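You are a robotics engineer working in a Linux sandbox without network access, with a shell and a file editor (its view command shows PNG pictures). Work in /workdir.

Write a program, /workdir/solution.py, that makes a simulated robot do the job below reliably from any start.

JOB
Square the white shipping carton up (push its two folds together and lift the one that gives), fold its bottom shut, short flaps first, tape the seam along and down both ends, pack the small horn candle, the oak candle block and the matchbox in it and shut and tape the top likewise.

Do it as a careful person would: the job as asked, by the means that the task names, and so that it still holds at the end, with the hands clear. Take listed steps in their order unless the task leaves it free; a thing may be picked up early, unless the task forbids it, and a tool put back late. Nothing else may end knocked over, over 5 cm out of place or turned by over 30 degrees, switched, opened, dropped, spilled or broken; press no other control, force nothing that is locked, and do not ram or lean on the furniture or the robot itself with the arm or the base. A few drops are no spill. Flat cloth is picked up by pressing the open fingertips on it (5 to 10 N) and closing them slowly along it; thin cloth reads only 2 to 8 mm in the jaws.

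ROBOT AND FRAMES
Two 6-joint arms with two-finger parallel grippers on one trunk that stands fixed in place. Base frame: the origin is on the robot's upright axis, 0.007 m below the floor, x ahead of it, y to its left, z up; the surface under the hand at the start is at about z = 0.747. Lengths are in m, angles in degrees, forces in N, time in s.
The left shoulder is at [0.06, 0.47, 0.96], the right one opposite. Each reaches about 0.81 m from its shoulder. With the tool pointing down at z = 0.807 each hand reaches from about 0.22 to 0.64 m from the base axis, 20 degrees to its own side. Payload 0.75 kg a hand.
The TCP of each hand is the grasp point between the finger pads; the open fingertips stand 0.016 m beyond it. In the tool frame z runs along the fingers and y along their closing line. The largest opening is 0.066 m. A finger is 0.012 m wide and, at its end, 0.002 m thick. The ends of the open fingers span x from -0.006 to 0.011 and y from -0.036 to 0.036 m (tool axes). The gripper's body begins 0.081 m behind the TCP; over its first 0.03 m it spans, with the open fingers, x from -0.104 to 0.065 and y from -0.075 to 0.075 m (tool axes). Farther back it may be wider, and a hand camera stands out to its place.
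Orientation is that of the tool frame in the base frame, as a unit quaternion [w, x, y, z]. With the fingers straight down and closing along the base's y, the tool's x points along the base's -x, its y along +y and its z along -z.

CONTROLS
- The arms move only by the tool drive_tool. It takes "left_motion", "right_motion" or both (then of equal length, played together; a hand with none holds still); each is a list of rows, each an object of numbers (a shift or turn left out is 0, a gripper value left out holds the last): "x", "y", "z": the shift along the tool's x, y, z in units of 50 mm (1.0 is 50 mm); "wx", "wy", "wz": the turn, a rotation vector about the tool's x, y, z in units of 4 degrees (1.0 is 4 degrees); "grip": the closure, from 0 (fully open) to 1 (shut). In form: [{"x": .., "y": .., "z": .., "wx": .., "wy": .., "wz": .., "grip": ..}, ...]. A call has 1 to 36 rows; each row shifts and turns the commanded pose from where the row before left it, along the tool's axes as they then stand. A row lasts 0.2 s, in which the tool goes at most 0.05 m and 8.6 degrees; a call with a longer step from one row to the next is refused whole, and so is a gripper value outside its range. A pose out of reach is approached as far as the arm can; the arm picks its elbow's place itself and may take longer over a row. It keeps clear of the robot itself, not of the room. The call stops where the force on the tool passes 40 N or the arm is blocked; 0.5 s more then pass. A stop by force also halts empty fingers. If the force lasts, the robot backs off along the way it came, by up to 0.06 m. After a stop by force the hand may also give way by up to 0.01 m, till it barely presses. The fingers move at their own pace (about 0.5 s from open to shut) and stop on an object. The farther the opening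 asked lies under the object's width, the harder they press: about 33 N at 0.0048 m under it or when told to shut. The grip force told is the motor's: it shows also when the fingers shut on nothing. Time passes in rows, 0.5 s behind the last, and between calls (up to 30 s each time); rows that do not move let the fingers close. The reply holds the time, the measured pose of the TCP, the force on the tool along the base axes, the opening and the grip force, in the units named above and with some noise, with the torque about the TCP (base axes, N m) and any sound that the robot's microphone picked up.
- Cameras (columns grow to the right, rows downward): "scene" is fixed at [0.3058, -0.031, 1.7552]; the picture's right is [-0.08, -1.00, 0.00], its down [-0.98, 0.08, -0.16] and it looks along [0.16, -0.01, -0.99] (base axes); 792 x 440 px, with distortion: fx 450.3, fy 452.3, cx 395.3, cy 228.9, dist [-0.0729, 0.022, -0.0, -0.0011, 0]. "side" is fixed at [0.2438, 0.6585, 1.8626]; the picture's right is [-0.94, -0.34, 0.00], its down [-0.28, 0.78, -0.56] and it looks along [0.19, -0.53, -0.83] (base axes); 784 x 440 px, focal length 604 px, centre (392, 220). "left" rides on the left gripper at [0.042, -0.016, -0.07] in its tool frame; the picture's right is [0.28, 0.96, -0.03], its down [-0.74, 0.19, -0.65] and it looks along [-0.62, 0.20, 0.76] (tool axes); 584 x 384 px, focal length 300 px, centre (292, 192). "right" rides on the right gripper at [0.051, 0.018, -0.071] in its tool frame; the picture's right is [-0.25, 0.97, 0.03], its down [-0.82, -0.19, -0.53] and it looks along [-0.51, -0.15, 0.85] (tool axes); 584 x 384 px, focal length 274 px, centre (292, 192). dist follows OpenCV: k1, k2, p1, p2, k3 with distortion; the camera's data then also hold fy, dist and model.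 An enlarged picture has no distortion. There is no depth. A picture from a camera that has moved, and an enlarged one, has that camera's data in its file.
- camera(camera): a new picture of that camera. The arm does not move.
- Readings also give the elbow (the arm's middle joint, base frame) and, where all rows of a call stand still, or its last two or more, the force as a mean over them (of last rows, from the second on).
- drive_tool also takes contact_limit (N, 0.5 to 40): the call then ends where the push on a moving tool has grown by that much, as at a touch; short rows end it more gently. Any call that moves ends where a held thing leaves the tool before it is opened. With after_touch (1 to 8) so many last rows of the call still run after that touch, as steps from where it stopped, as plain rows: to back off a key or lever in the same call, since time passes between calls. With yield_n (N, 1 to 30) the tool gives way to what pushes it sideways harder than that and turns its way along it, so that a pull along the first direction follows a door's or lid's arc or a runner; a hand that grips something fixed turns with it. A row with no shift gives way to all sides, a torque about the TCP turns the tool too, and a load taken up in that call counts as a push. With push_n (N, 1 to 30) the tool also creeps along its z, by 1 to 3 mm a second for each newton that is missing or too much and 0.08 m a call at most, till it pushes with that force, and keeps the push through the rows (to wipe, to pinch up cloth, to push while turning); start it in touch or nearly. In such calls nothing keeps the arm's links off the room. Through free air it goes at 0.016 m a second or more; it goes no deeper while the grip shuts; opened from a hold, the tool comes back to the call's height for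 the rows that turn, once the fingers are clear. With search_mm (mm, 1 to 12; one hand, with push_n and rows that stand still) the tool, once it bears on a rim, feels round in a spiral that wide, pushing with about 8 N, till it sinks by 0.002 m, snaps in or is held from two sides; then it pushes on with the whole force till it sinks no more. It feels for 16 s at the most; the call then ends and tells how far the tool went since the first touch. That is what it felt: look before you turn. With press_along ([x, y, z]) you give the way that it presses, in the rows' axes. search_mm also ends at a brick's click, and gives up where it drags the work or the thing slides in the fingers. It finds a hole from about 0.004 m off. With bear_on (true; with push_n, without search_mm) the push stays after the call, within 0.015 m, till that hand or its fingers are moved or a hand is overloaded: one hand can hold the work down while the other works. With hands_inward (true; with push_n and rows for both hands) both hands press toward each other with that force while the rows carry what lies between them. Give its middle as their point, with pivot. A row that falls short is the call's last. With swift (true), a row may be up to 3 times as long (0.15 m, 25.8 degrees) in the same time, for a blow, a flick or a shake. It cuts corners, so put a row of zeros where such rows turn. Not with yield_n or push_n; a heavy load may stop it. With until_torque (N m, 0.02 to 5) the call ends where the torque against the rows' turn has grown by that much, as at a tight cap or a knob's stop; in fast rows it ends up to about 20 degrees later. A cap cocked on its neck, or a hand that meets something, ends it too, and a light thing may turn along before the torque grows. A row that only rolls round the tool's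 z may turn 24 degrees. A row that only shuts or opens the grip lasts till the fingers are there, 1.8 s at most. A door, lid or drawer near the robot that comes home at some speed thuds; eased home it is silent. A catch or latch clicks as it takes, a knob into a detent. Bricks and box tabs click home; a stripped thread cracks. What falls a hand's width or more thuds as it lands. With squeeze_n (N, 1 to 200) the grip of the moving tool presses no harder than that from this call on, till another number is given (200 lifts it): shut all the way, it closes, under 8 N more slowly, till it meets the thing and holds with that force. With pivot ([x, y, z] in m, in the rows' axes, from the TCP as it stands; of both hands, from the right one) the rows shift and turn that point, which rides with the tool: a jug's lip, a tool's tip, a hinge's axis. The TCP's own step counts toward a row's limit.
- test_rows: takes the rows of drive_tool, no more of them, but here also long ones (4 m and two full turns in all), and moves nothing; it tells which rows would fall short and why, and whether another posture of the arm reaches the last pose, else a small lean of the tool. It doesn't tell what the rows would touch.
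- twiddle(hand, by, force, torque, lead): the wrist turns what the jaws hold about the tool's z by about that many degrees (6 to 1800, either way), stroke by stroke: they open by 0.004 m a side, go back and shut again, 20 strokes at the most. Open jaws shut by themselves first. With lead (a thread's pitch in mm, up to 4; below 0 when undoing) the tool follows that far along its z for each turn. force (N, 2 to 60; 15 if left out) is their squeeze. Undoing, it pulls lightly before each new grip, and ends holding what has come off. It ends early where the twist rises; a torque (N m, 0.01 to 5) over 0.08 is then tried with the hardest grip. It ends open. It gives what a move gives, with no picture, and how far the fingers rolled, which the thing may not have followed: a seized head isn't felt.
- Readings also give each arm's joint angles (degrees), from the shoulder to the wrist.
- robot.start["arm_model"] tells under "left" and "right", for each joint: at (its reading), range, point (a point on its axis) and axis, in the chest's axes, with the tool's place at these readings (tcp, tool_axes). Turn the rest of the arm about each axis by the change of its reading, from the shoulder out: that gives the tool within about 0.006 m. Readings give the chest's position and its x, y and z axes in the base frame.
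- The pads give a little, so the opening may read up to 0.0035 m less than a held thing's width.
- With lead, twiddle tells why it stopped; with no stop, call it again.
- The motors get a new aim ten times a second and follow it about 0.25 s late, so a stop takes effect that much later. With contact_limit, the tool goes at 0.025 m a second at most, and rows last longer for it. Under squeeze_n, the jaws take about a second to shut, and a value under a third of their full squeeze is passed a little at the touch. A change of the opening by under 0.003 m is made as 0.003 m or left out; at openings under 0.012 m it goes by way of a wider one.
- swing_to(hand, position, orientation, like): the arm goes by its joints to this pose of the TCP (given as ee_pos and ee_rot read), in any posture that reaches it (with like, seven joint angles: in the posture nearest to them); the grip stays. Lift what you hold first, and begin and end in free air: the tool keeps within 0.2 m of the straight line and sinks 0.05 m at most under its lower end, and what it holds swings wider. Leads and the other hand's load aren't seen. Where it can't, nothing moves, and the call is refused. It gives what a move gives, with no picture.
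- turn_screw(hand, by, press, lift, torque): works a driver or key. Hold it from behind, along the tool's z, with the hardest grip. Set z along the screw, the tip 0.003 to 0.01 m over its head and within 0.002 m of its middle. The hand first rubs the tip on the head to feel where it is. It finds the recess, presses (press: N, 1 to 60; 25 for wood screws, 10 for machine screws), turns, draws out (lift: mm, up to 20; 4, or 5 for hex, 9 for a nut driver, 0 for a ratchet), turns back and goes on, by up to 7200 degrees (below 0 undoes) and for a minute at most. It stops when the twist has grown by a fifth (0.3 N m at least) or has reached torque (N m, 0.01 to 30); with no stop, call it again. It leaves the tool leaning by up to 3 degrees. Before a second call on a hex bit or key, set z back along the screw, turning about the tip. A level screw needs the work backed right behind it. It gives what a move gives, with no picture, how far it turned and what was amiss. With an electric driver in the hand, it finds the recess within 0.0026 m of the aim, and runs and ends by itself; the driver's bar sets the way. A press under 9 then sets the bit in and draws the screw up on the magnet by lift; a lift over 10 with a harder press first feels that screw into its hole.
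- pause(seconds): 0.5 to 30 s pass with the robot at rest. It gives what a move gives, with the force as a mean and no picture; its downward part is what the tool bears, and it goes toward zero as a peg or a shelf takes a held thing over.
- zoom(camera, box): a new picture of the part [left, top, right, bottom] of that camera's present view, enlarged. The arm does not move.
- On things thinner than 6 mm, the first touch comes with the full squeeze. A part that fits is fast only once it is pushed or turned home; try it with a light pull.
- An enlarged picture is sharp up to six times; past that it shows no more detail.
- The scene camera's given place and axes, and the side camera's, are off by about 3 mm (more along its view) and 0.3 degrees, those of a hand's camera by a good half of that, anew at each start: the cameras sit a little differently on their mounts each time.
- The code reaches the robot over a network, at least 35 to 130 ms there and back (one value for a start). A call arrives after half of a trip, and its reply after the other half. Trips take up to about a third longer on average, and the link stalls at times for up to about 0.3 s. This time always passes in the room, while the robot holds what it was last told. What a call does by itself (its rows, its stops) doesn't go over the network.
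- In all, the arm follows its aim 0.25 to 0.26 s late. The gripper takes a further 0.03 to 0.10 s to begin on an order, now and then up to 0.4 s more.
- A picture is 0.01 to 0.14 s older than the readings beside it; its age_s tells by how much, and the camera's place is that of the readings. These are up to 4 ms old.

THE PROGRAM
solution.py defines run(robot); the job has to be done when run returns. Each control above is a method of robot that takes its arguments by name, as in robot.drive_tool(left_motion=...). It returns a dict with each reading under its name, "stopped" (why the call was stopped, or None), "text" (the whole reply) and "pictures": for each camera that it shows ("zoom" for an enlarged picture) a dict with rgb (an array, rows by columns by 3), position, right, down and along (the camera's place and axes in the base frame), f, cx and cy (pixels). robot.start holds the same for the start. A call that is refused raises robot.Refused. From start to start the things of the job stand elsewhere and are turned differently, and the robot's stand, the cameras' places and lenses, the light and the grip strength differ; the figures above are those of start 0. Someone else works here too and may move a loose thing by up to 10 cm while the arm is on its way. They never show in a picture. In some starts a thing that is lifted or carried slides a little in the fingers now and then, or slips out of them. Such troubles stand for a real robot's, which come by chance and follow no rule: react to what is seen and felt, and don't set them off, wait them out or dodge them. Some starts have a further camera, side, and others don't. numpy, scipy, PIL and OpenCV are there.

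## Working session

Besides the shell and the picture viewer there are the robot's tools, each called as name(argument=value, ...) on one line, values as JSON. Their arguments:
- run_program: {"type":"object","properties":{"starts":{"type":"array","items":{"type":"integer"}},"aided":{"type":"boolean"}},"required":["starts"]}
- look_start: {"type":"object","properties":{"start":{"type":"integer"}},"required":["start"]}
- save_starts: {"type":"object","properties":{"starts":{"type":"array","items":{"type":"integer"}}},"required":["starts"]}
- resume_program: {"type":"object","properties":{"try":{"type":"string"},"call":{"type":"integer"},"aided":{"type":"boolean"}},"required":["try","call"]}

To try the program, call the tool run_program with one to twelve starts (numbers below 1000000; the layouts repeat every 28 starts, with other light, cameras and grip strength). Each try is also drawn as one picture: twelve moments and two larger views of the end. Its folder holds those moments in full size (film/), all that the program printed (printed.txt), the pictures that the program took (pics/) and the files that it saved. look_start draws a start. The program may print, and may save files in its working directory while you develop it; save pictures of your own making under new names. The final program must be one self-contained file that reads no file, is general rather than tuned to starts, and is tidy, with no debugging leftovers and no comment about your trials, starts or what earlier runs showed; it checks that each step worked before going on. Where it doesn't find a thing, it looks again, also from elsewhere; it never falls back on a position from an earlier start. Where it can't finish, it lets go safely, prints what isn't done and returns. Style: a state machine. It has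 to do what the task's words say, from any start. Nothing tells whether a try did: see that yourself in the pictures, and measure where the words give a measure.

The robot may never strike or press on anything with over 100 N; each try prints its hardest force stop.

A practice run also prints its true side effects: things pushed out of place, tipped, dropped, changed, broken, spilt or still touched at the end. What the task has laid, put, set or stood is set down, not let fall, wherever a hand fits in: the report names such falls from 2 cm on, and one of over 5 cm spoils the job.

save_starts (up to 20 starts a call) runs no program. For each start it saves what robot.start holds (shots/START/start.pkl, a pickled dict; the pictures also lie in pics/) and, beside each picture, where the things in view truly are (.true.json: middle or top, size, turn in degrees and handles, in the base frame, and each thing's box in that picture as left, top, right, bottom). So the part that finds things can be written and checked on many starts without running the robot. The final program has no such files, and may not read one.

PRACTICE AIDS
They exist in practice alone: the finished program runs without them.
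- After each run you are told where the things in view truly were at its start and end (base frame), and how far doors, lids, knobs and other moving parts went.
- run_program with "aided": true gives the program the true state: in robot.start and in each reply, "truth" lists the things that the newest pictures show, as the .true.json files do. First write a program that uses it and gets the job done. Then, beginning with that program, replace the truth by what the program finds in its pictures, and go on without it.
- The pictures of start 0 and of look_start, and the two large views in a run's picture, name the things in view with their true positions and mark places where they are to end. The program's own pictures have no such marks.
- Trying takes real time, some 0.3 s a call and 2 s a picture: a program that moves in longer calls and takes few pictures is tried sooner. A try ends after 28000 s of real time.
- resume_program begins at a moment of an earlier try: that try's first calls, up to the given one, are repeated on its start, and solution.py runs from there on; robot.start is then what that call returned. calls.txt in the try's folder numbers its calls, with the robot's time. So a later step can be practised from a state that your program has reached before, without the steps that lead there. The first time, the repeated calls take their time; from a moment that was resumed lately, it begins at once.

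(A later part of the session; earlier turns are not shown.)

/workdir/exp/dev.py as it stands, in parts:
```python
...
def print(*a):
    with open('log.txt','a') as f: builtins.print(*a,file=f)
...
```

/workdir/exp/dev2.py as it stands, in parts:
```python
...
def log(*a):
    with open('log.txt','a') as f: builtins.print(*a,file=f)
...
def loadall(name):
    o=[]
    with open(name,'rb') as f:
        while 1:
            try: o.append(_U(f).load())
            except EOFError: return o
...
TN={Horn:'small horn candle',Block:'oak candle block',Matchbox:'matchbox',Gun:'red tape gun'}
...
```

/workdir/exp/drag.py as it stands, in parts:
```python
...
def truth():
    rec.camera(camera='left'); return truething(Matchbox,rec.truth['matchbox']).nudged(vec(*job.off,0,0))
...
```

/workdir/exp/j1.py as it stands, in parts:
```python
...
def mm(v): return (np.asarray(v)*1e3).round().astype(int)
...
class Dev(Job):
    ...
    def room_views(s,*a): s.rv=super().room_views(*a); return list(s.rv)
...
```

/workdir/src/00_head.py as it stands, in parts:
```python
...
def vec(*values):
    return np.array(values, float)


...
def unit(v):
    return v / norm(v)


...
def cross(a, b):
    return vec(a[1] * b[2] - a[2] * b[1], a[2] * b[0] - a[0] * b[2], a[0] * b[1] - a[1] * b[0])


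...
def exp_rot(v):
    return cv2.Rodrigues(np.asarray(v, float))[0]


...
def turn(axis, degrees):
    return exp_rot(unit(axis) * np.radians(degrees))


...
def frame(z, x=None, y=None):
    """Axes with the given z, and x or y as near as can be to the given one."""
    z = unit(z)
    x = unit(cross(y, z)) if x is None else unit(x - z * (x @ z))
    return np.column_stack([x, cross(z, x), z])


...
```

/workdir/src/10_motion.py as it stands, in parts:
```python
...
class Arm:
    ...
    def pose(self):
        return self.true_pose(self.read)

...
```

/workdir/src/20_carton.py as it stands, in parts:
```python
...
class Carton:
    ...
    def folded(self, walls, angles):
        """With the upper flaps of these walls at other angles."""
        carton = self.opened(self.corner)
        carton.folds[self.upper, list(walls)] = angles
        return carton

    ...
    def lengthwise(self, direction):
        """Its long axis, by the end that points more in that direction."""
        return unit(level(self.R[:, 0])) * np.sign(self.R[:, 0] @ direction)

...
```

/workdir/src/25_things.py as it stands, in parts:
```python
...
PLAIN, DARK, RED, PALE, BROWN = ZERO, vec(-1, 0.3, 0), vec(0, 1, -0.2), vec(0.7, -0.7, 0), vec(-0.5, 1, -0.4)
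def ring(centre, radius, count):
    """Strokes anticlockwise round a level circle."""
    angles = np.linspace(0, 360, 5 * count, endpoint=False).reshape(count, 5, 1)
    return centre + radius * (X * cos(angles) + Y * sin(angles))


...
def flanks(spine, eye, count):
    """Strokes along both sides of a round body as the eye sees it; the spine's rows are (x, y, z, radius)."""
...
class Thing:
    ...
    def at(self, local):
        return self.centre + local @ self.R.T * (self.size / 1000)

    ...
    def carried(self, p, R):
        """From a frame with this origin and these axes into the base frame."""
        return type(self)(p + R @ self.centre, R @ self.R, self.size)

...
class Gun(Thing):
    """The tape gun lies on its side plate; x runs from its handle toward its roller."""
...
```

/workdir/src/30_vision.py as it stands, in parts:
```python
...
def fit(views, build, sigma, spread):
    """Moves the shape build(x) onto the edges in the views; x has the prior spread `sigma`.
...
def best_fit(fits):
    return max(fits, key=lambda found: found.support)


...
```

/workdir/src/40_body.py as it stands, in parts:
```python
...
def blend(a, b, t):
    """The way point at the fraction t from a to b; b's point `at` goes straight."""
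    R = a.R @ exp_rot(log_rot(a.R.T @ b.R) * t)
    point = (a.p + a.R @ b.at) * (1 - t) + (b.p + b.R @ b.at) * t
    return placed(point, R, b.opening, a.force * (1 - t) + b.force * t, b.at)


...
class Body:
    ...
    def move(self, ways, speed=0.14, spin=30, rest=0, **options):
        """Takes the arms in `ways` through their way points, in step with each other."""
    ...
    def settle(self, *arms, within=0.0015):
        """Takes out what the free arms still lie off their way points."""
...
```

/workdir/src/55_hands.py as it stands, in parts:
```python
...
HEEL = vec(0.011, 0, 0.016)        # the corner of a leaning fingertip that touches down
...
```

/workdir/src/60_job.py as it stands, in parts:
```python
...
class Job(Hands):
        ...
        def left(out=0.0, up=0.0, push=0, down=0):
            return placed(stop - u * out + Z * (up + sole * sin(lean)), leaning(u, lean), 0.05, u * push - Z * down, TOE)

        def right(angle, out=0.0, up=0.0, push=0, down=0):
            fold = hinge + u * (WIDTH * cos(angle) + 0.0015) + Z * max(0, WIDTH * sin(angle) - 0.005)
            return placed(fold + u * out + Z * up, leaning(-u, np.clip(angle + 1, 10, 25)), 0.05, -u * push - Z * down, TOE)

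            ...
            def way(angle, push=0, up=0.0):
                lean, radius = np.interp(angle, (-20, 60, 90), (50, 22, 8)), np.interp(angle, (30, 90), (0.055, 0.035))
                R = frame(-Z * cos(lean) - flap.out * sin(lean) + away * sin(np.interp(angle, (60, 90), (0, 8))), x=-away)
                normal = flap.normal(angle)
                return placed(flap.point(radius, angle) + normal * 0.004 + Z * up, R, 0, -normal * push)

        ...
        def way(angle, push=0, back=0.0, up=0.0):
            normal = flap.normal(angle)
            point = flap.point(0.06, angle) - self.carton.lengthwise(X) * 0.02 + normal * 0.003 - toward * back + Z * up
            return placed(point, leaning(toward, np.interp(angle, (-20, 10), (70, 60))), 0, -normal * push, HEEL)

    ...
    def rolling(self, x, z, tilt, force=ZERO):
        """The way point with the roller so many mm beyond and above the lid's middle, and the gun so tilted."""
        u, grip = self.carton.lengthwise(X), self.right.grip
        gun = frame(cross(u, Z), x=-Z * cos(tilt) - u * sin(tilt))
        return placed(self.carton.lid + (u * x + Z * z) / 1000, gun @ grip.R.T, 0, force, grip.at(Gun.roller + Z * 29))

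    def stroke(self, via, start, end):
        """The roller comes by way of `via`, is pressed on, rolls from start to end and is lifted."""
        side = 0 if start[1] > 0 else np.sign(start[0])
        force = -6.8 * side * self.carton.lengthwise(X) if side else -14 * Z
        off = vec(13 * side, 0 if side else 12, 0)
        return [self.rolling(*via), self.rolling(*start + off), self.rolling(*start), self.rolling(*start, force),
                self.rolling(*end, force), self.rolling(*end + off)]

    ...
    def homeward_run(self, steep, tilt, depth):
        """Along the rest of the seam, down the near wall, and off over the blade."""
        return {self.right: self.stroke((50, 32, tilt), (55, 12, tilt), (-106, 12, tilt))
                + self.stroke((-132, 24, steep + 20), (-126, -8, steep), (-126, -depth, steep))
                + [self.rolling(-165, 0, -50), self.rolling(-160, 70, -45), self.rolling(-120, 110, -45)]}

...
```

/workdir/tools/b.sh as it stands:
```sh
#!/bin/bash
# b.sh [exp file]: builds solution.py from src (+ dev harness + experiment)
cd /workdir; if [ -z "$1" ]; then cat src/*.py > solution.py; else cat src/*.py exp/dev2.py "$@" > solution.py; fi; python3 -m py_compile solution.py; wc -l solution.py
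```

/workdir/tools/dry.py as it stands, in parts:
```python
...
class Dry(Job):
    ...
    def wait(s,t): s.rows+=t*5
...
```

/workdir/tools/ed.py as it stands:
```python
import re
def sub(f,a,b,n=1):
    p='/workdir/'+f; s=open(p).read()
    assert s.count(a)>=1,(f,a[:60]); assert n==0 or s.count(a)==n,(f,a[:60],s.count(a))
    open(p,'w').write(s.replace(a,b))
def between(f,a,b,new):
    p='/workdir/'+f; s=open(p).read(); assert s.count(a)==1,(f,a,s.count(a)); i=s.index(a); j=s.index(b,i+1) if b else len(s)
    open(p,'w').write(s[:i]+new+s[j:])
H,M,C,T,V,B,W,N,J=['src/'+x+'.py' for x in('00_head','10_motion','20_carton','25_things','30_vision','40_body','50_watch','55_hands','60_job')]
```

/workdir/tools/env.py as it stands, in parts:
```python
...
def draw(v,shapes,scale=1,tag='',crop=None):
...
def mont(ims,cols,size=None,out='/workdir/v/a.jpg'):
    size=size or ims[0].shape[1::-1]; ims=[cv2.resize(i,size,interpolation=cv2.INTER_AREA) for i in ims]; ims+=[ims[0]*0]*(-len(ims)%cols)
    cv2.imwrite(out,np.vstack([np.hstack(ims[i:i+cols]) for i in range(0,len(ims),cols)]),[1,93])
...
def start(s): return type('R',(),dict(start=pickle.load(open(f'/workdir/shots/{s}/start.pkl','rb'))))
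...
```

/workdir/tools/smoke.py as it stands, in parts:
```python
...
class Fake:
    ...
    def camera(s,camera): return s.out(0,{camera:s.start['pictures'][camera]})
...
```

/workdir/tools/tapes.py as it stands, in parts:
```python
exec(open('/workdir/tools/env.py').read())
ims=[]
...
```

```bash
cd /workdir && grep "gun seen\|probe" runs/062_start180/log.txt | cut -c1-130 | head -12; cat > exp/nw.py <<'EOF'
s=job; RUN,IDX,STEEP,DEPTH,H=eval(open('/workdir/exp/nw.txt').read())
views,g0,g,_,t,off,C=loadall(f'/workdir/runs/{RUN}/guns.pkl')[IDX]
s.right.grip=g; s.carton=C.folded(range(4),90); s.left.busy=True; s.state='x'
s.move({s.left:s.left.way._replace(force=-Z*20,at=HEEL)})
u=C.lengthwise(X); F=np.array([u,cross(Z,u),Z]); arm=s.right
st=s.homeward_run(STEEP,-20,DEPTH)[arm][6:12]
def note(tag):
    h=s.heard; rec.camera(camera='scene'); t=rec.truth[TN[Gun]]; G=g.carried(*arm.pose())
    c,hd=vec(*t['centre'])+s.off,vec(*t['handles'][0])+s.off
    e1=turn(G.R[:,2],-np.degrees(np.arctan2(17,95)))@unit(c-hd); R=frame(G.R[:,2],x=e1); ro=c+e1*.1415-R[:,1]*.051
    log(tag,'aim',mm(F@(arm.way.p+arm.way.R@arm.way.at-C.lid)),'read',mm(F@(G.at(Gun.roller+Z*29)-C.lid)),'true',mm(F@(ro-C.lid)),'F',(F@arm.force).round(),'T',(F@arm.torque).round(2),'w',arm.width,h)
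s.move({arm:st[:2]},.08); s.settle(arm); note('hover')
st=[w._replace(force=w.force*H) for w in st]
s.move({arm:st[2:4]},.04); note('press')
for t in (.25,.5,.75,1): s.move({arm:blend(st[3],st[4],t)},.04); note(t)
log(np.degrees(arm.q).round())
EOF
echo "'062_start180',2,-66,48,1.15" > exp/nw.txt; echo x_nw > exp/aid.txt
```

```text
311 t521  gun seen [0 0 1] roller [ 0  1 -5] [[-1, 1, -1], [0, 1, -1]]
654 t1079  gun seen [-6  0  2] roller [-8 -9 -3] [[1, 6, -4], [4, 0, -2]]
755 t1236  gun seen [0 0 2] roller [-1 -5 -5] [[-1, 4, -5], [2, 1, -2]]
766 t1248   probe w 0.0218 [[0, 3, -4], [2, 0, -1]] d[ 2 -3  0] r[0 0 1] c0 f[0 0 0 0]
853 t1367  gun seen [0 0 0] roller [ 0  1 -8] [[-1, 1, -2], [0, 1, -1]]
864 t1379   probe w 0.0218 [[-1, 1, 1], [1, 0, 0]] d[ 2 -3 -1] r[-1  0  0] c1 f[0 0 0 0]
947 t1512  gun seen [-3  0  2] roller [-4 -7 -4] [[1, 4, -4], [3, 1, -2]]
957 t1523   probe w 0.0218 [[2, 4, -3], [4, 0, 0]] d[ 2 -4 -1] r[0 0 1] c1 f[0 0 0 0]
```

resume_program(try="062_start180", call=795, aided=true)

```text
start 180: the program ran to its end; ended at 1301 s after 17 calls; force stops 0; side effects: order box front top is still touched; order gun is still touched; picture: runs/063_start180/film.png
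truly, at the start (base frame, m): white shipping carton middle [0.34, -0.157, 0.737], turned -99.0 degrees; small horn candle middle [0.397, 0.062, 0.748], turned 84.0 degrees; white shipping carton inside top [0.296, -0.15, 0.813], turned -99.0 degrees; oak candle block middle [0.538, -0.135, 0.752], turned 125.0 degrees; matchbox middle [0.559, 0.068, 0.746], turned -149.0 degrees; white shipping carton back top flap middle [0.404, -0.319, 0.746], turned to 0.0 degrees (shut 90.0, open 0.0); white shipping carton back wall middle [0.316, -0.305, 0.746], turned to 178.0 degrees (shut 90.0, open 0.0); red tape gun middle [0.415, -0.524, 0.764], turned 44.0 degrees; white shipping carton back bottom flap middle [0.228, -0.291, 0.746], turned to 0.0 degrees (shut 90.0, open 0.0); white shipping carton front top flap middle [0.428, -0.171, 0.737], turned to 0.0 degrees (shut 90.0, open 0.0); white shipping carton left top flap middle [0.43, -0.136, 0.743], turned to 0.0 degrees (shut 90.0, open 0.0); white shipping carton left bottom flap middle [0.262, -0.109, 0.743], turned to 0.0 degrees (shut 90.0, open 0.0); white shipping carton left wall middle [0.346, -0.122, 0.743], turned to 2.0 degrees (shut 90.0, open 0.0); white shipping carton front bottom flap middle [0.252, -0.143, 0.737], turned to 0.0 degrees (shut 90.0, open 0.0); folded blue t-shirt middle [0.382, 0.256, 0.766], turned -90.0 degrees; folded blue t-shirt middle [0.392, 0.26, 0.745], turned -93.0 degrees
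truly, at the end (base frame, m): white shipping carton middle [0.446, -0.032, 0.787], turned -40.0 degrees; small horn candle middle [0.367, -0.091, 0.753], turned 46.0 degrees; white shipping carton inside top [0.397, -0.09, 0.743], turned -40.0 degrees; oak candle block middle [0.411, -0.055, 0.757], turned 53.0 degrees; matchbox middle [0.467, -0.102, 0.753], turned 140.0 degrees; white shipping carton front top flap middle [0.422, -0.061, 0.838], turned to 90.3 degrees (shut 90.0, open 0.0); red tape gun middle [0.22, 0.052, 0.919], turned -71.0 degrees; white shipping carton left top flap middle [0.344, -0.044, 0.834], turned to 90.0 degrees (shut 90.0, open 0.0); white shipping carton back top flap middle [0.377, -0.124, 0.838], turned to 90.2 degrees (shut 90.0, open 0.0); white shipping carton right top flap middle [0.454, -0.141, 0.834], turned to 90.3 degrees (shut 90.0, open 0.0); white shipping carton front bottom flap middle [0.422, -0.061, 0.737], turned to 90.0 degrees (shut 90.0, open 0.0); white shipping carton left wall middle [0.314, -0.02, 0.787], turned to 87.5 degrees (shut 90.0, open 0.0); white shipping carton left bottom flap middle [0.344, -0.044, 0.74], turned to 89.7 degrees (shut 90.0, open 0.0); white shipping carton back wall middle [0.352, -0.153, 0.787], turned to 92.5 degrees (shut 90.0, open 0.0); white shipping carton back bottom flap middle [0.377, -0.124, 0.737], turned to 90.0 degrees (shut 90.0, open 0.0); white shipping carton right wall middle [0.484, -0.165, 0.787], turned to 87.5 degrees (shut 90.0, open 0.0)
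truly, parts that move: white shipping carton back top flap turns from 90 (shut) to 0 (open) degrees: 0 at the start, -42.2 to 90.4 on the way, 90.2 at the end; white shipping carton back wall turns from 90 (shut) to 0 (open) degrees: 178 at the start, 45 to 178 on the way, 92.5 at the end; white shipping carton back bottom flap turns from 90 (shut) to 0 (open) degrees: 0 at the start, -7.5 to 90.3 on the way, 90 at the end; white shipping carton front top flap turns from 90 (shut) to 0 (open) degrees: 0 at the start, -41.6 to 90.3 on the way, 90.3 at the end; white shipping carton left top flap turns from 90 (shut) to 0 (open) degrees: 0 at the start, -43.8 to 144.4 on the way, 90 at the end; white shipping carton left bottom flap turns from 90 (shut) to 0 (open) degrees: 0 at the start, -0.2 to 148.7 on the way, 89.7 at the end; white shipping carton left wall turns from 90 (shut) to 0 (open) degrees: 2 at the start, 2 to 135 on the way, 87.5 at the end; white shipping carton front bottom flap turns from 90 (shut) to 0 (open) degrees: 0 at the start, -1.2 to 90.3 on the way, 90 at the end
```

```bash
cd /workdir && grep -v '!' runs/063_start180/log.txt | tr -s ' '
```

```text
hover aim [-139 0 -8] read [-138 0 -9] true [-127 -6 0] F [-12. 11. -10.] T [-0.09 0.55 0.06] w 0.0218 
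press aim [-126 0 -8] read [-125 2 0] true [-118 -6 3] F [-18. 9. -6.] T [-0.03 0.73 -0.37] w 0.0218 rip
0.25 aim [-126 0 -18] read [-123 7 0] true [-115 -4 5] F [-3. -5. 5.] T [-0.14 0.09 0.01] w 0.0218 
0.5 aim [-126 0 -28] read [-124 10 -3] true [-116 -5 5] F [-6. -3. 8.] T [-0.01 -0.3 -0.23] w 0.0218 
0.75 aim [-126 0 -38] read [-126 13 -7] true [-116 -4 3] F [-9. 1. 8.] T [-0.02 -0.7 -0.14] w 0.0218 
1 aim [-126 0 -48] read [-111 9 -25] true [-109 -64 7] F [-5. 2. 5.] T [-0.33 -0.71 0.04] w 0.0234 
[ 95. 49. 72. 100. -71. 42.]
```

```bash
cd /workdir; cat > /tmp/a.py <<'EOF'
exec(open('/workdir/tools/env.py').read())
def err(g,p,R,t,off):
    G=g.carried(p,R); c,h=[(vec(*q)+off-G.centre)@G.R*1e3-l for q,l in((t['centre'],(42,17,29)),(t['handles'][0],(-53,0,29)))]
    return np.r_[h[0],(c+(c-h)*1.49)[1:]].round().astype(int).tolist()
ims=[]
for d in sorted(glob.glob('/workdir/runs/058*')+glob.glob('/workdir/runs/062*')):
    o=[]
    for i,(views,g0,g,(p,R),t,off,C) in enumerate(loadall(d+'/guns.pkl')[:3]):
        o.append(f'{err(g0,p,R,t,off)}>{err(g,p,R,t,off)}'.replace(' ',''))
        if (d[-3:],i) in(('178',0),('180',1)): ims+=([draw(v,[g0.carried(p,R),g.carried(p,R)]) for v in views]*2)[:3]
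    print(d[-3:],len(views),*o)
mont(ims,3,(520,320))
EOF
python3 /tmp/a.py
```

```text
140 3 [2,0,-12]>[0,1,-1] [1,1,-5]>[1,2,1]
141 3 [0,-1,1]>[0,0,-1] [1,1,-9]>[0,1,-3]
146 3 [1,0,-13]>[-2,-1,-3] [3,-1,-31]>[3,-1,-31] [-1,0,-31]>[-2,-2,-3]
147 3 [3,0,-7]>[1,2,-4] [1,-1,-7]>[0,0,-6]
148 3 [1,1,-1]>[-1,2,0] [-1,1,-1]>[0,3,0] [1,0,-5]>[0,2,1]
149 3 [1,2,-5]>[0,0,-1] [2,1,-3]>[1,2,0]
178 3 [4,2,-7]>[10,12,-5] [1,1,-3]>[0,1,1] [-1,0,-3]>[-1,1,0]
179 3 [-1,-3,-4]>[-2,2,-1] [2,-3,-8]>[-1,3,-1] [0,-4,-3]>[-5,2,-3]
180 3 [1,1,-6]>[0,0,0] [-2,3,-3]>[4,13,-6] [2,2,-7]>[2,9,-8]
181 3 [6,-2,-4]>[0,0,-3] [8,3,-9]>[0,-1,-2]
183 3 [-2,0,-3]>[-1,2,-1] [-2,-2,-4]>[1,-1,0]
195 3 [1,1,0]>[0,1,0] [2,1,3]>[0,2,0]
```

View /workdir/v/a.jpg

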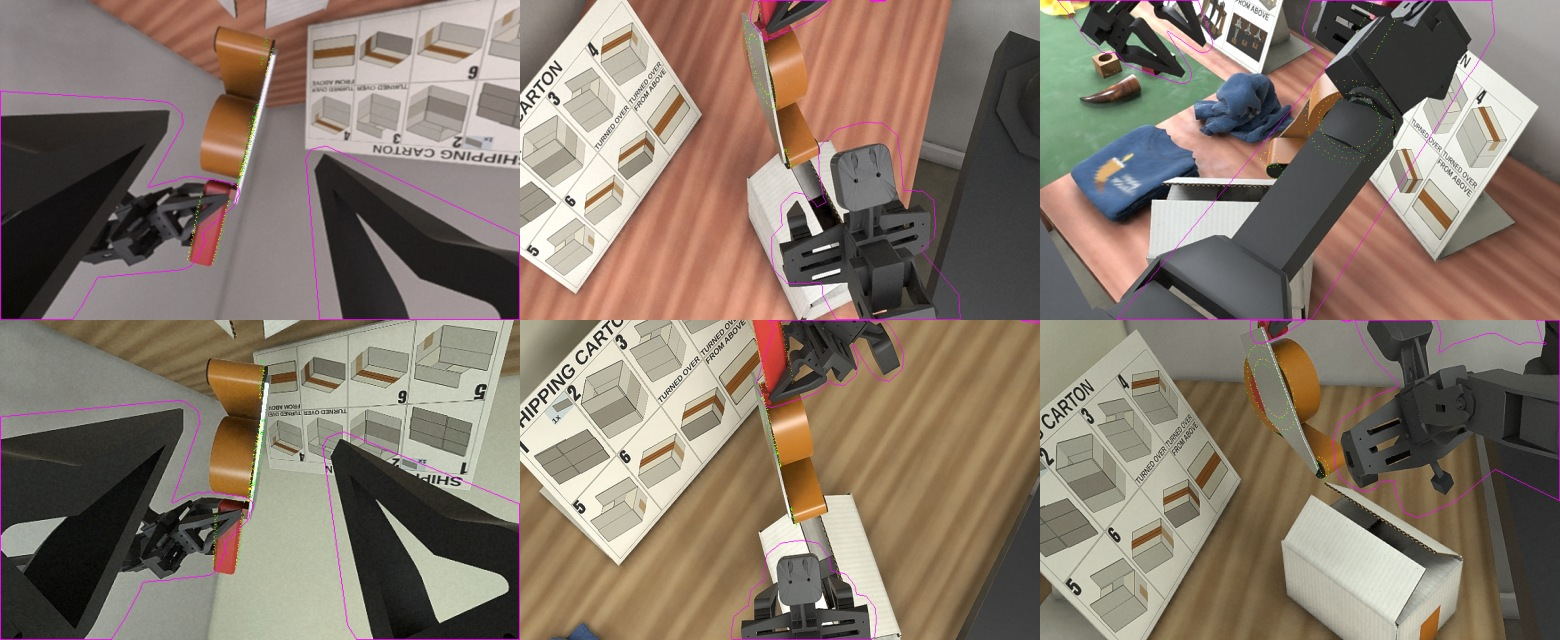

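```bash
cd /workdir && cat > /tmp/e.py <<'EOF'
exec(open('/workdir/tools/ed.py').read())
between(T,"        side = 1 if eye[2] > 29 else -1","\n\nGOODS =",'''        view = unit((eye - Z * 29) * (Y + Z))
        handle = flanks([(x, 0, 29, 6 + 6 * abs(view[2]) + 11 * abs(view[1])) for x in (-106, 8)], eye, 7)
        drums = [flanks([(*centre + Z * z, radius) for z in (8, 50)], eye, 2) for centre, radius in ((self.roll, 54), (self.roller, 12))]
        return [(ring(self.roll + Z * 53, 37.5, 14), RED), (handle, RED), (np.vstack(drums), PLAIN),
                (ring(self.roll + Z * 53, 54, 14), PLAIN), (ring(self.roller + Z * 53, 12, 6), DARK)]

    def visible(self, strokes, eye):
        """Seen edge-on or from the side plate, the hub and the far halves of the rims are hidden."""
        facing = np.sum(np.cross(strokes[:, -1] - strokes[:, 0], self.R[:, 2]) * (eye - strokes[:, 2]), axis=1) > 0
        facing[:14], facing[14:-20] = False, True
        return facing | (unit(eye - self.at(self.roll + Z * 53)) @ self.R[:, 2] > 0.1)
''')
EOF
python3 /tmp/e.py; cat > /tmp/a.py <<'EOF'
exec(open('/workdir/tools/env.py').read())
def err(G,t,off):
    c,h=[(vec(*q)+off-G.centre)@G.R*1e3-l for q,l in((t['centre'],(42,17,29)),(t['handles'][0],(-53,0,29)))]
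    return np.r_[h[0],(c+(c-h)*1.49)[1:]].round().astype(int).tolist()
ims=[]
for d in sorted(glob.glob('/workdir/runs/058*')+glob.glob('/workdir/runs/062*')):
    o=[]
    for i,(views,g0,g,(p,R),t,off,C) in enumerate(loadall(d+'/guns.pkl')[:3]):
        gun=g0.carried(p,R)
        def slid(start):
            return fit(views, lambda x: Gun(gun.centre + gun.R @ (start[:3] + x[:3]), gun.R @ exp_rot(np.radians(start[3:]+x[3:]))), [0.004, 0.001, 0.004, 1, 4, 0.7], 0.006)
        f=best_fit(slid(vec(a,0,0,0,b,0)) for a,b in((0,1),(0,7),(.009,1),(-.009,1)))
        o.append(f'{err(f.shape,t,off)}{f.support:.2f}'.replace(' ',''))
        if (d[-3:],i) in(('178',0),('180',1)): ims+=[draw(v,[f.shape],1.5,crop=400) for v in views[:2]]
    print(d[-3:],*o)
mont(ims,4)
EOF
python3 /tmp/a.py
```

```text
140 [1,0,-2]0.60 [0,1,1]0.55
141 [1,-2,-1]0.69 [1,-1,-3]0.73
146 [0,-2,-1]0.63 [1,0,-2]0.65 [0,-2,-1]0.59
147 [1,0,-2]0.56 [2,1,0]0.57
148 [-1,2,2]0.75 [0,3,2]0.67 [0,1,4]0.69
149 [0,3,1]0.71 [0,3,2]0.66
178 [-1,3,1]0.59 [-1,0,1]0.77 [-1,0,1]0.75
179 [-2,-2,1]0.56 [-3,-1,-2]0.61 [-3,0,-2]0.60
180 [1,1,0]0.66 [2,2,-1]0.68 [0,2,0]0.69
181 [1,0,-1]0.63 [0,-1,2]0.63
183 [2,-5,2]0.56 [1,-4,1]0.53
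195 [0,-1,1]0.61 [0,1,2]0.57
```

```bash
cd /workdir && cat > /tmp/e.py <<'EOF'
exec(open('/workdir/tools/ed.py').read())
between(W,"        def slid(start):","        if found.support > 0.38:",'''        def slid(x):
            return Gun(gun.centre + gun.R @ x[:3], gun.R @ exp_rot(np.radians(x[3:])))

        found = best_fit(fit(views, lambda x: slid(x + (ahead, 0, 0, 0, droop, 0)), [0.004, 0.001, 0.004, 1, 4, 0.7], 0.006)
                         for ahead, droop in ((0, 1), (0, 7), (0.009, 1), (-0.009, 1)))
''')
EOF
python3 /tmp/e.py; python3 - <<'EOF'
s=open('/workdir/exp/nw.py').read()
s=s[:s.index("s.move({arm:st[:2]}")].replace("s.right.grip=g;","g=g0; s.right.grip=g;")+'''
def shot(n):
    s.move({arm:[s.rolling(-150,20,-45),s.rolling(-100,45,-10)]},.08); s.wait(.5)
    vs=s.room_views(C.lid-u*.11,.1); cv2.imwrite(f'n{n}.jpg',np.hstack([cv2.resize(v.rgb[...,::-1],(500,280)) for v in vs]))
for n,(a,b) in enumerate(((-34,-48),(-40,-6))):
    st=s.stroke((-142,24,-46),vec(-126,a,STEEP),vec(-126,b,STEEP))
    s.move({arm:st[:2]},.08); s.settle(arm); note('hover')
    s.move({arm:st[2:4]},.04); note('press'); s.move({arm:st[4]},.04); note('end'); s.move({arm:st[5]},.04); shot(n)
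'''
open('/workdir/exp/nw2.py','w').write(s)
EOF
echo x_nw2 > exp/aid.txt; tools/b.sh exp/j1.py
```

```text
2478 solution.py
```

resume_program(try="062_start180", call=795, aided=true)

```text
start 180: the program ran to its end; ended at 1320 s after 29 calls; force stops 0; side effects: order box front top is still touched; order gun is still touched; picture: runs/064_start180/film.png
truly, at the start (base frame, m): white shipping carton middle [0.34, -0.157, 0.737], turned -99.0 degrees; small horn candle middle [0.397, 0.062, 0.748], turned 84.0 degrees; white shipping carton inside top [0.296, -0.15, 0.813], turned -99.0 degrees; oak candle block middle [0.538, -0.135, 0.752], turned 125.0 degrees; matchbox middle [0.559, 0.068, 0.746], turned -149.0 degrees; white shipping carton back top flap middle [0.404, -0.319, 0.746], turned to 0.0 degrees (shut 90.0, open 0.0); white shipping carton back wall middle [0.316, -0.305, 0.746], turned to 178.0 degrees (shut 90.0, open 0.0); red tape gun middle [0.415, -0.524, 0.764], turned 44.0 degrees; white shipping carton back bottom flap middle [0.228, -0.291, 0.746], turned to 0.0 degrees (shut 90.0, open 0.0); white shipping carton front top flap middle [0.428, -0.171, 0.737], turned to 0.0 degrees (shut 90.0, open 0.0); white shipping carton left top flap middle [0.43, -0.136, 0.743], turned to 0.0 degrees (shut 90.0, open 0.0); white shipping carton left bottom flap middle [0.262, -0.109, 0.743], turned to 0.0 degrees (shut 90.0, open 0.0); white shipping carton left wall middle [0.346, -0.122, 0.743], turned to 2.0 degrees (shut 90.0, open 0.0); white shipping carton front bottom flap middle [0.252, -0.143, 0.737], turned to 0.0 degrees (shut 90.0, open 0.0); folded blue t-shirt middle [0.382, 0.256, 0.766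], turned -90.0 degrees; folded blue t-shirt middle [0.392, 0.26, 0.745], turned -93.0 degrees
truly, at the end (base frame, m): white shipping carton middle [0.445, -0.031, 0.787], turned -41.0 degrees; white shipping carton front top flap middle [0.42, -0.06, 0.838], turned to 90.3 degrees (shut 90.0, open 0.0); red tape gun middle [0.341, -0.043, 1.027], turned -48.0 degrees; white shipping carton left top flap middle [0.343, -0.042, 0.834], turned to 90.0 degrees (shut 90.0, open 0.0); white shipping carton back top flap middle [0.375, -0.123, 0.838], turned to 90.2 degrees (shut 90.0, open 0.0); white shipping carton right top flap middle [0.453, -0.141, 0.834], turned to 90.3 degrees (shut 90.0, open 0.0); white shipping carton left wall middle [0.313, -0.019, 0.787], turned to 87.5 degrees (shut 90.0, open 0.0); white shipping carton back wall middle [0.35, -0.152, 0.787], turned to 92.5 degrees (shut 90.0, open 0.0); white shipping carton right wall middle [0.483, -0.164, 0.787], turned to 87.5 degrees (shut 90.0, open 0.0); folded blue t-shirt middle [0.382, 0.256, 0.766], turned -90.0 degrees; folded blue t-shirt middle [0.392, 0.26, 0.745], turned -93.0 degrees; blue t-shirt middle [0.659, 0.24, 0.767], its own corners (two of the hem, then the upper outer ends) [[0.738, 0.243, 0.736], [0.666, 0.236, 0.736], [0.612, 0.34, 0.736], [0.712, 0.162, 0.736]], the middle of its top edge [0.576, 0.265, 0.74], 20% lying open; carton leaflet middle [0.788, -0.186, 0.868], turned -100.0 degrees
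truly, parts that move: white shipping carton back top flap turns from 90 (shut) to 0 (open) degrees: 0 at the start, 0 to 90.3 on the way, 90.2 at the end; white shipping carton back wall turns from 90 (shut) to 0 (open) degrees: 178 at the start, 92.5 to 178 on the way, 92.5 at the end; white shipping carton back bottom flap turns from 90 (shut) to 0 (open) degrees: 0 at the start, 0 to 0 on the way, 0 at the end; white shipping carton front top flap turns from 90 (shut) to 0 (open) degrees: 0 at the start, 0 to 90.3 on the way, 90.3 at the end; white shipping carton left top flap turns from 90 (shut) to 0 (open) degrees: 0 at the start, 0 to 90 on the way, 90 at the end; white shipping carton left bottom flap turns from 90 (shut) to 0 (open) degrees: 0 at the start, 0 to 89.7 on the way, 89.7 at the end; white shipping carton left wall turns from 90 (shut) to 0 (open) degrees: 2 at the start, 2 to 87.5 on the way, 87.5 at the end; white shipping carton front bottom flap turns from 90 (shut) to 0 (open) degrees: 0 at the start, 0 to 90 on the way, 90 at the end
```

```bash
cd /workdir && grep -v '!' runs/064_start180/log.txt | tr -s ' '; python3 -c "
import cv2,numpy as np,glob
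cv2.imwrite('v/a.jpg',np.vstack([cv2.imread(f) for f in sorted(glob.glob('runs/064_start180/n?.jpg'))]))"
```

```text
hover aim [-139 0 -34] read [-138 -1 -34] true [-132 -8 -35] F [-11. 10. -10.] T [-0.03 0.53 0.14] w 0.0218 
press aim [-126 0 -34] read [-125 2 -31] true [-123 -9 -38] F [-18. 9. -9.] T [-0.1 0.74 -0.3 ] w 0.0221 snap, rip
end aim [-126 0 -48] read [-123 1 -45] true [-121 -10 -52] F [-3. -4. -0.] T [-0.07 0.72 -0.28] w 0.0221 rip, snap, rip
hover aim [-139 0 -40] read [-140 2 -38] true [-136 -4 -43] F [-4. 1. -2.] T [-0.14 0.24 -0.19] w 0.0221 
press aim [-126 0 -40] read [-123 3 -37] true [-122 -5 -46] F [-18. 9. -10.] T [-0.09 0.75 -0.27] w 0.0221 snap, rip
end aim [-126 0 -6] read [-119 2 -6] true [-122 -10 -18] F [ -5. 2. -11.] T [0.13 1.05 0.28] w 0.0224 rip
```

View /workdir/v/a.jpg

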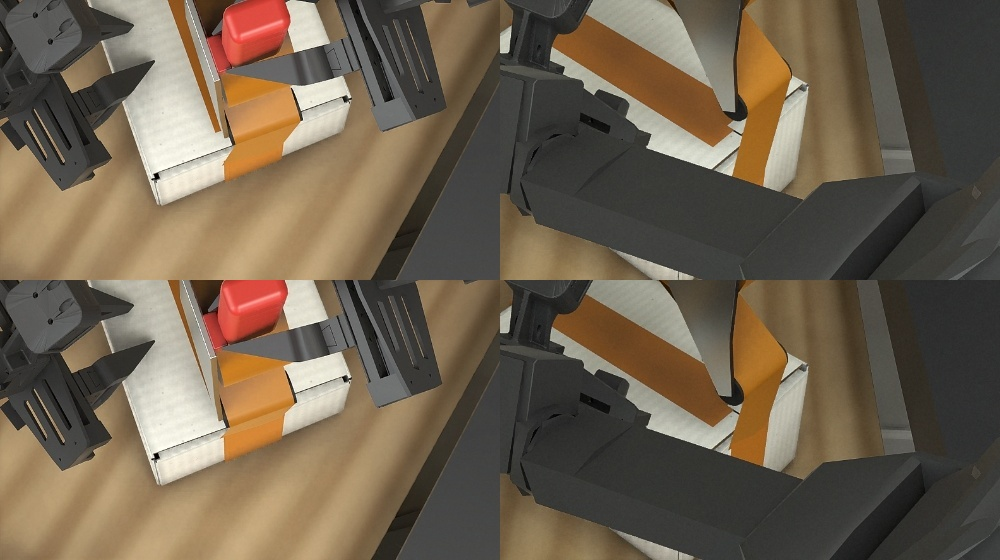

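```bash
cd /workdir && wc -l src/*.py && cat exp/aid.txt && ls exp | head -80 && grep -n "^def \|^class \|^    def " src/60_job.py
```

```text
   116 src/00_head.py
   217 src/10_motion.py
   169 src/20_carton.py
   157 src/25_things.py
   395 src/30_vision.py
   251 src/40_body.py
   200 src/50_watch.py
   181 src/55_hands.py
   619 src/60_job.py
  2305 total
x_nw2
aid.txt
bak058
bak059
dev.py
dev2.py
drag.py
e1.py
e2.py
e3.py
e4.py
e5.py
e6.py
e7.py
f1.py
f10.py
f11.py
f12.py
f2.py
f3.py
f4.py
f5.py
f6.py
f7.py
f8.py
f9.py
g1.py
g10.py
g11.py
g2.py
g3.py
g4.py
g5.py
g6.py
g7.py
g8.py
g9.py
h1.py
h2.py
j1.py
lib.py
nw.py
nw.txt
nw2.py
old_55_hands.py
old_60_job.py
op.py
16:class Job(Hands):
19:    def __init__(self, robot):
24:    def attempt(self, state):
28:    def judge(self):
47:    def recover(self):
61:    def take_stock(self):
70:    def clear(self):
81:    def park(self, kind):
114:    def parking_place(self, arm, kind):
129:    def align(self):
162:    def spot(self, carton, places):
172:    def opening_runs(self, flat, aside):
197:    def open_up(self):
214:    def standing_merit(self, carton):
217:    def standing_run(self, carton, slope, skew):
239:    def standing_place(self, carton):
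242:    def stand_up(self):
268:    def pinch(self, *arms):
273:    def square(self):
303:    def leave(self, opening, *arms):
316:    def bring(self, station):
340:    def upper_folds(self, walls):
343:    def fold_short(self):
368:    def folding_run(self, arm, aside):
381:    def fold_long(self):
392:    def flare(self):
425:    def turning_runs(self, pitch, dip, x, yaw):
451:    def turn_over(self):
484:    def packing_run(self, kind):
496:    def pack(self):
517:    def rolling(self, x, z, tilt, force=ZERO):
523:    def stroke(self, via, start, end):
531:    def outward_run(self, steep, tilt):
537:    def homeward_run(self, steep, tilt, depth):
543:    def pressing_run(self, along, across, opening, aside, lean):
550:    def lay(self, run):
561:    def tape(self):
591:    def finish(self):
596:    def give_up(self):
608:def run(robot):
```

```bash
cd /workdir && grep -n "^def \|^class \|^    def " src/[0-5]*.py | cut -c1-150
```

```text
src/00_head.py:17:class Trouble(Exception):
src/00_head.py:23:def vec(*values):
src/00_head.py:27:def norm(v):
src/00_head.py:31:def unit(v):
src/00_head.py:35:def cos(degrees):
src/00_head.py:39:def sin(degrees):
src/00_head.py:43:def cross(a, b):
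src/00_head.py:47:def heading(degrees):
src/00_head.py:51:def bearing(v):
src/00_head.py:55:def wrap(degrees, period=360):
src/00_head.py:59:def exp_rot(v):
src/00_head.py:63:def log_rot(R):
src/00_head.py:67:def turn(axis, degrees):
src/00_head.py:71:def angle_between(R1, R2):
src/00_head.py:75:def frame(z, x=None, y=None):
src/00_head.py:82:def leaning(toward, lean):
src/00_head.py:87:def level(v):
src/00_head.py:94:def box_distance(points, boxes):
src/00_head.py:102:def shadowed(points, rays, boxes):
src/00_head.py:111:def ball_gap(a, b):
src/00_head.py:115:def box_gap(balls, boxes):
src/10_motion.py:26:def placed(point, R, opening=None, force=ZERO, at=TIP):
src/10_motion.py:31:def swung(way, pivot, axis, degrees, step=ZERO):
src/10_motion.py:36:def backed(way, distance, step=ZERO):
src/10_motion.py:41:def ease(q):
src/10_motion.py:46:def rot_y(a):
src/10_motion.py:51:def rot_z(a):
src/10_motion.py:57:def hand_balls(opening):
src/10_motion.py:70:class Arm:
src/10_motion.py:73:    def __init__(self, name):
src/10_motion.py:87:    def error(self):
src/10_motion.py:91:    def error(self, values):
src/10_motion.py:96:    def chain(self, q):
src/10_motion.py:109:    def true_pose(self, q):
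src/10_motion.py:113:    def pose(self):
src/10_motion.py:116:    def point(self, at=TIP):
src/10_motion.py:120:    def postures(self, way):
src/10_motion.py:139:    def solve(self, way, near):
src/10_motion.py:142:    def plan(self, ways):
src/10_motion.py:157:    def balls(self, q, opening=None):
src/10_motion.py:168:    def ideal_hand(self, q):
src/10_motion.py:175:    def give(self, q, force, at):
src/10_motion.py:192:    def aim(self, q, force, at):
src/10_motion.py:198:    def take(self, reply):
src/10_motion.py:211:    def stand(self):
src/10_motion.py:216:    def shifted(self, step=ZERO, opening=None, force=ZERO):
src/20_carton.py:12:def strokes_round(corners, counts):
src/20_carton.py:19:def panel_strokes():
src/20_carton.py:29:class Flap(namedtuple('Flap', 'hinge out axis angle half')):
src/20_carton.py:33:    def crease(self):
src/20_carton.py:37:    def along(self, angle=None):
src/20_carton.py:41:    def normal(self, angle=None):
src/20_carton.py:44:    def point(self, radius, angle=None):
src/20_carton.py:48:class Carton:
src/20_carton.py:57:    def __init__(self, centre, R, corner, folds=None):
src/20_carton.py:62:    def lying(centre, yaw, corner):
src/20_carton.py:65:    def moved(self, Q, pivot, step=ZERO):
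src/20_carton.py:68:    def nudged(self, x):
src/20_carton.py:74:    def resting(self, table):
src/20_carton.py:82:    def opened(self, corner):
src/20_carton.py:85:    def folded(self, walls, angles):
src/20_carton.py:91:    def stood(self, x, y, yaw):
src/20_carton.py:95:    def tumbled(self):
src/20_carton.py:102:    def lengthwise(self, direction):
src/20_carton.py:106:    def corners(self):
src/20_carton.py:112:    def upper(self):
src/20_carton.py:116:    def shut(self):
src/20_carton.py:119:    def flap(self, wall, end=None):
src/20_carton.py:127:    def facing(self, direction, walls, end=None):
src/20_carton.py:131:    def lid(self):
src/20_carton.py:136:    def boxes(self):
src/20_carton.py:150:    def faces(self):
src/20_carton.py:156:    def outline(self, eye):
src/20_carton.py:159:    def visible(self, strokes, eye):
src/25_things.py:8:def ring(centre, radius, count):
src/25_things.py:14:def rectangle(half_x, half_y, height, counts):
src/25_things.py:18:def flanks(spine, eye, count):
src/25_things.py:28:class Thing:
src/25_things.py:44:    def __init__(self, centre, R, size=1.0):
src/25_things.py:47:    def parts(self, eye):
src/25_things.py:51:    def at(self, local):
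src/25_things.py:55:    def ink(self):
src/25_things.py:59:    def balls(self):
src/25_things.py:63:    def box(self):
src/25_things.py:68:    def width(self):
src/25_things.py:71:    def outline(self, eye):
src/25_things.py:74:    def visible(self, strokes, eye):
src/25_things.py:77:    def grasp(self, turned, lean, roll=0):
src/25_things.py:86:    def carried(self, p, R):
src/25_things.py:90:    def gripped(self, p, R):
src/25_things.py:93:    def nudged(self, x):
src/25_things.py:98:class Horn(Thing):
src/25_things.py:105:    def parts(self, eye):
src/25_things.py:111:class Block(Thing):
src/25_things.py:117:    def parts(self, eye):
src/25_things.py:121:class Matchbox(Thing):
src/25_things.py:127:    def parts(self, eye):
src/25_things.py:131:class Gun(Thing):
src/25_things.py:143:    def parts(self, eye):
src/25_things.py:150:    def visible(self, strokes, eye):
src/30_vision.py:10:def sample(image, pixels, outside=0):
src/30_vision.py:16:class Stand:
src/30_vision.py:19:    def __init__(self):
src/30_vision.py:23:class View:
src/30_vision.py:26:    def __init__(self, picture, carrier, arms):
src/30_vision.py:43:    def place(self):
src/30_vision.py:52:    def project(self, points):
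src/30_vision.py:62:    def mask(self):
src/30_vision.py:76:    def shows(self, points):
src/30_vision.py:84:    def blurred(self, sigma):
src/30_vision.py:87:    def edges(self, shape, spread):
src/30_vision.py:120:def fit(views, build, sigma, spread):
src/30_vision.py:129:    def misfit(values):
src/30_vision.py:153:def best_fit(fits):
src/30_vision.py:157:def calibrate(views, carton):
src/30_vision.py:163:    def build(x):
src/30_vision.py:172:def fit_carton(views, carton, spread, loose=1.0, aloft=False):
src/30_vision.py:181:def refold(views, found):
src/30_vision.py:192:def tape_gaps(views, middle, along, across):
src/30_vision.py:209:def cells(points):
src/30_vision.py:214:def disc(radius):
src/30_vision.py:218:def plan_pictures(views, height, blur=0.7):
src/30_vision.py:225:def peaks(scores, yaws, symmetry, apart):
src/30_vision.py:236:def paleness(views, height):
src/30_vision.py:247:def carton_places(views, carton, table):
src/30_vision.py:265:def find_flat(views, table):
src/30_vision.py:271:def fit_thing(views, thing, spread, lift=0.001):
src/30_vision.py:276:def refit(views, thing):
src/30_vision.py:281:def match_scores(views, strokes, ink, table, yaws):
src/30_vision.py:304:def blot_scores(views, balls, table, region, yaws):
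src/30_vision.py:323:def search(views, kind, table, region):
src/30_vision.py:341:def plan_tints(views, height, wood, share):
src/30_vision.py:358:def outlines(region, smallest):
src/30_vision.py:364:class Ground:
src/30_vision.py:367:    def __init__(self, views, table, flat):
src/30_vision.py:385:    def add(self, things):
src/30_vision.py:393:    def margin(self, points):
src/40_body.py:11:def blend(a, b, t):
src/40_body.py:18:def part(runs, first, last=None):
src/40_body.py:22:def closure(opening):
src/40_body.py:26:class Body:
src/40_body.py:29:    def __init__(self, robot):
src/40_body.py:38:    def other(self, arm):
src/40_body.py:41:    def take(self, reply):
src/40_body.py:47:    def wait(self, seconds):
src/40_body.py:50:    def swing(self, arm, q):
src/40_body.py:63:    def anchor(self, arm):
src/40_body.py:69:    def move(self, ways, speed=0.14, spin=30, rest=0, **options):
src/40_body.py:90:    def sweep(self, arm, path, opening):
src/40_body.py:104:    def wring(self, arm, run):
src/40_body.py:120:    def follow(self, arm, steps):
src/40_body.py:135:    def play(self, steps, **options):
src/40_body.py:163:    def settle(self, *arms, within=0.0015):
src/40_body.py:174:    def jaws(self, opening, *arms, **options):
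src/40_body.py:177:    def slack(self, arm, q):
src/40_body.py:188:    def route(self, arm, goal):
src/40_body.py:230:    def travel(self, arm, goal, opening=None):
src/40_body.py:234:    def retire(self, arm):
src/40_body.py:237:    def reach(self, runs):
src/50_watch.py:5:class Watch(Body):
src/50_watch.py:8:    def __init__(self, robot):
src/50_watch.py:17:    def hand_views(self, *arms):
src/50_watch.py:22:    def room_views(self, target=None, radius=0.2):
src/50_watch.py:39:    def viewpoints(self, arm, target, distance, lean, spare=0.0):
src/50_watch.py:50:    def tour(self, arm, target, count, distance=0.28):
src/50_watch.py:67:    def look_at(self, target, distance, lean):
src/50_watch.py:77:    def look_round(self):
src/50_watch.py:95:    def clutter(self, but=None):
src/50_watch.py:100:    def past_carton(self, views):
src/50_watch.py:106:    def seek(self, views, kind, region):
src/50_watch.py:113:    def find(self, kind, near=None):
src/50_watch.py:129:    def see_thing(self, kind, arm):
src/50_watch.py:140:    def see_gun(self, arm):
src/50_watch.py:153:    def see_carton(self, *guesses):
src/50_watch.py:166:    def see_tape(self):
src/50_watch.py:181:    def recognise(self, views, guesses):
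src/50_watch.py:193:    def glance(self, *arms):
src/55_hands.py:12:class Hands(Watch):
src/55_hands.py:15:    def __init__(self, robot):
src/55_hands.py:20:    def merit(self, runs, but=None):
src/55_hands.py:35:    def choose(self, build, options, but=None):
src/55_hands.py:44:    def easiest(self, build, *options):
src/55_hands.py:47:    def approach(self, build, *options, kind=None):
src/55_hands.py:71:    def arrived(self, runs, index):
src/55_hands.py:75:    def hover(self, runs):
src/55_hands.py:80:    def descend(self, runs, speed=0.06):
src/55_hands.py:84:    def feel(self, runs):
src/55_hands.py:94:    def grasp_run(self, arm, thing, *option):
src/55_hands.py:98:    def pick(self, arm, kind, *options):
src/55_hands.py:111:    def holds(self, arm):
src/55_hands.py:114:    def check_grip(self, arm):
src/55_hands.py:118:    def release(self, arm):
src/55_hands.py:122:    def laying_run(self, arm, thing):
src/55_hands.py:126:    def put(self, arm, thing):
src/55_hands.py:136:    def put_back(self, arm):
src/55_hands.py:141:    def dragging_run(self, arm, track, turned, opening, lean, aside):
src/55_hands.py:149:    def drag(self, build, *options, kind=None):
src/55_hands.py:154:    def withdraw(self, arm):
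src/55_hands.py:163:    def let_go(self):
```

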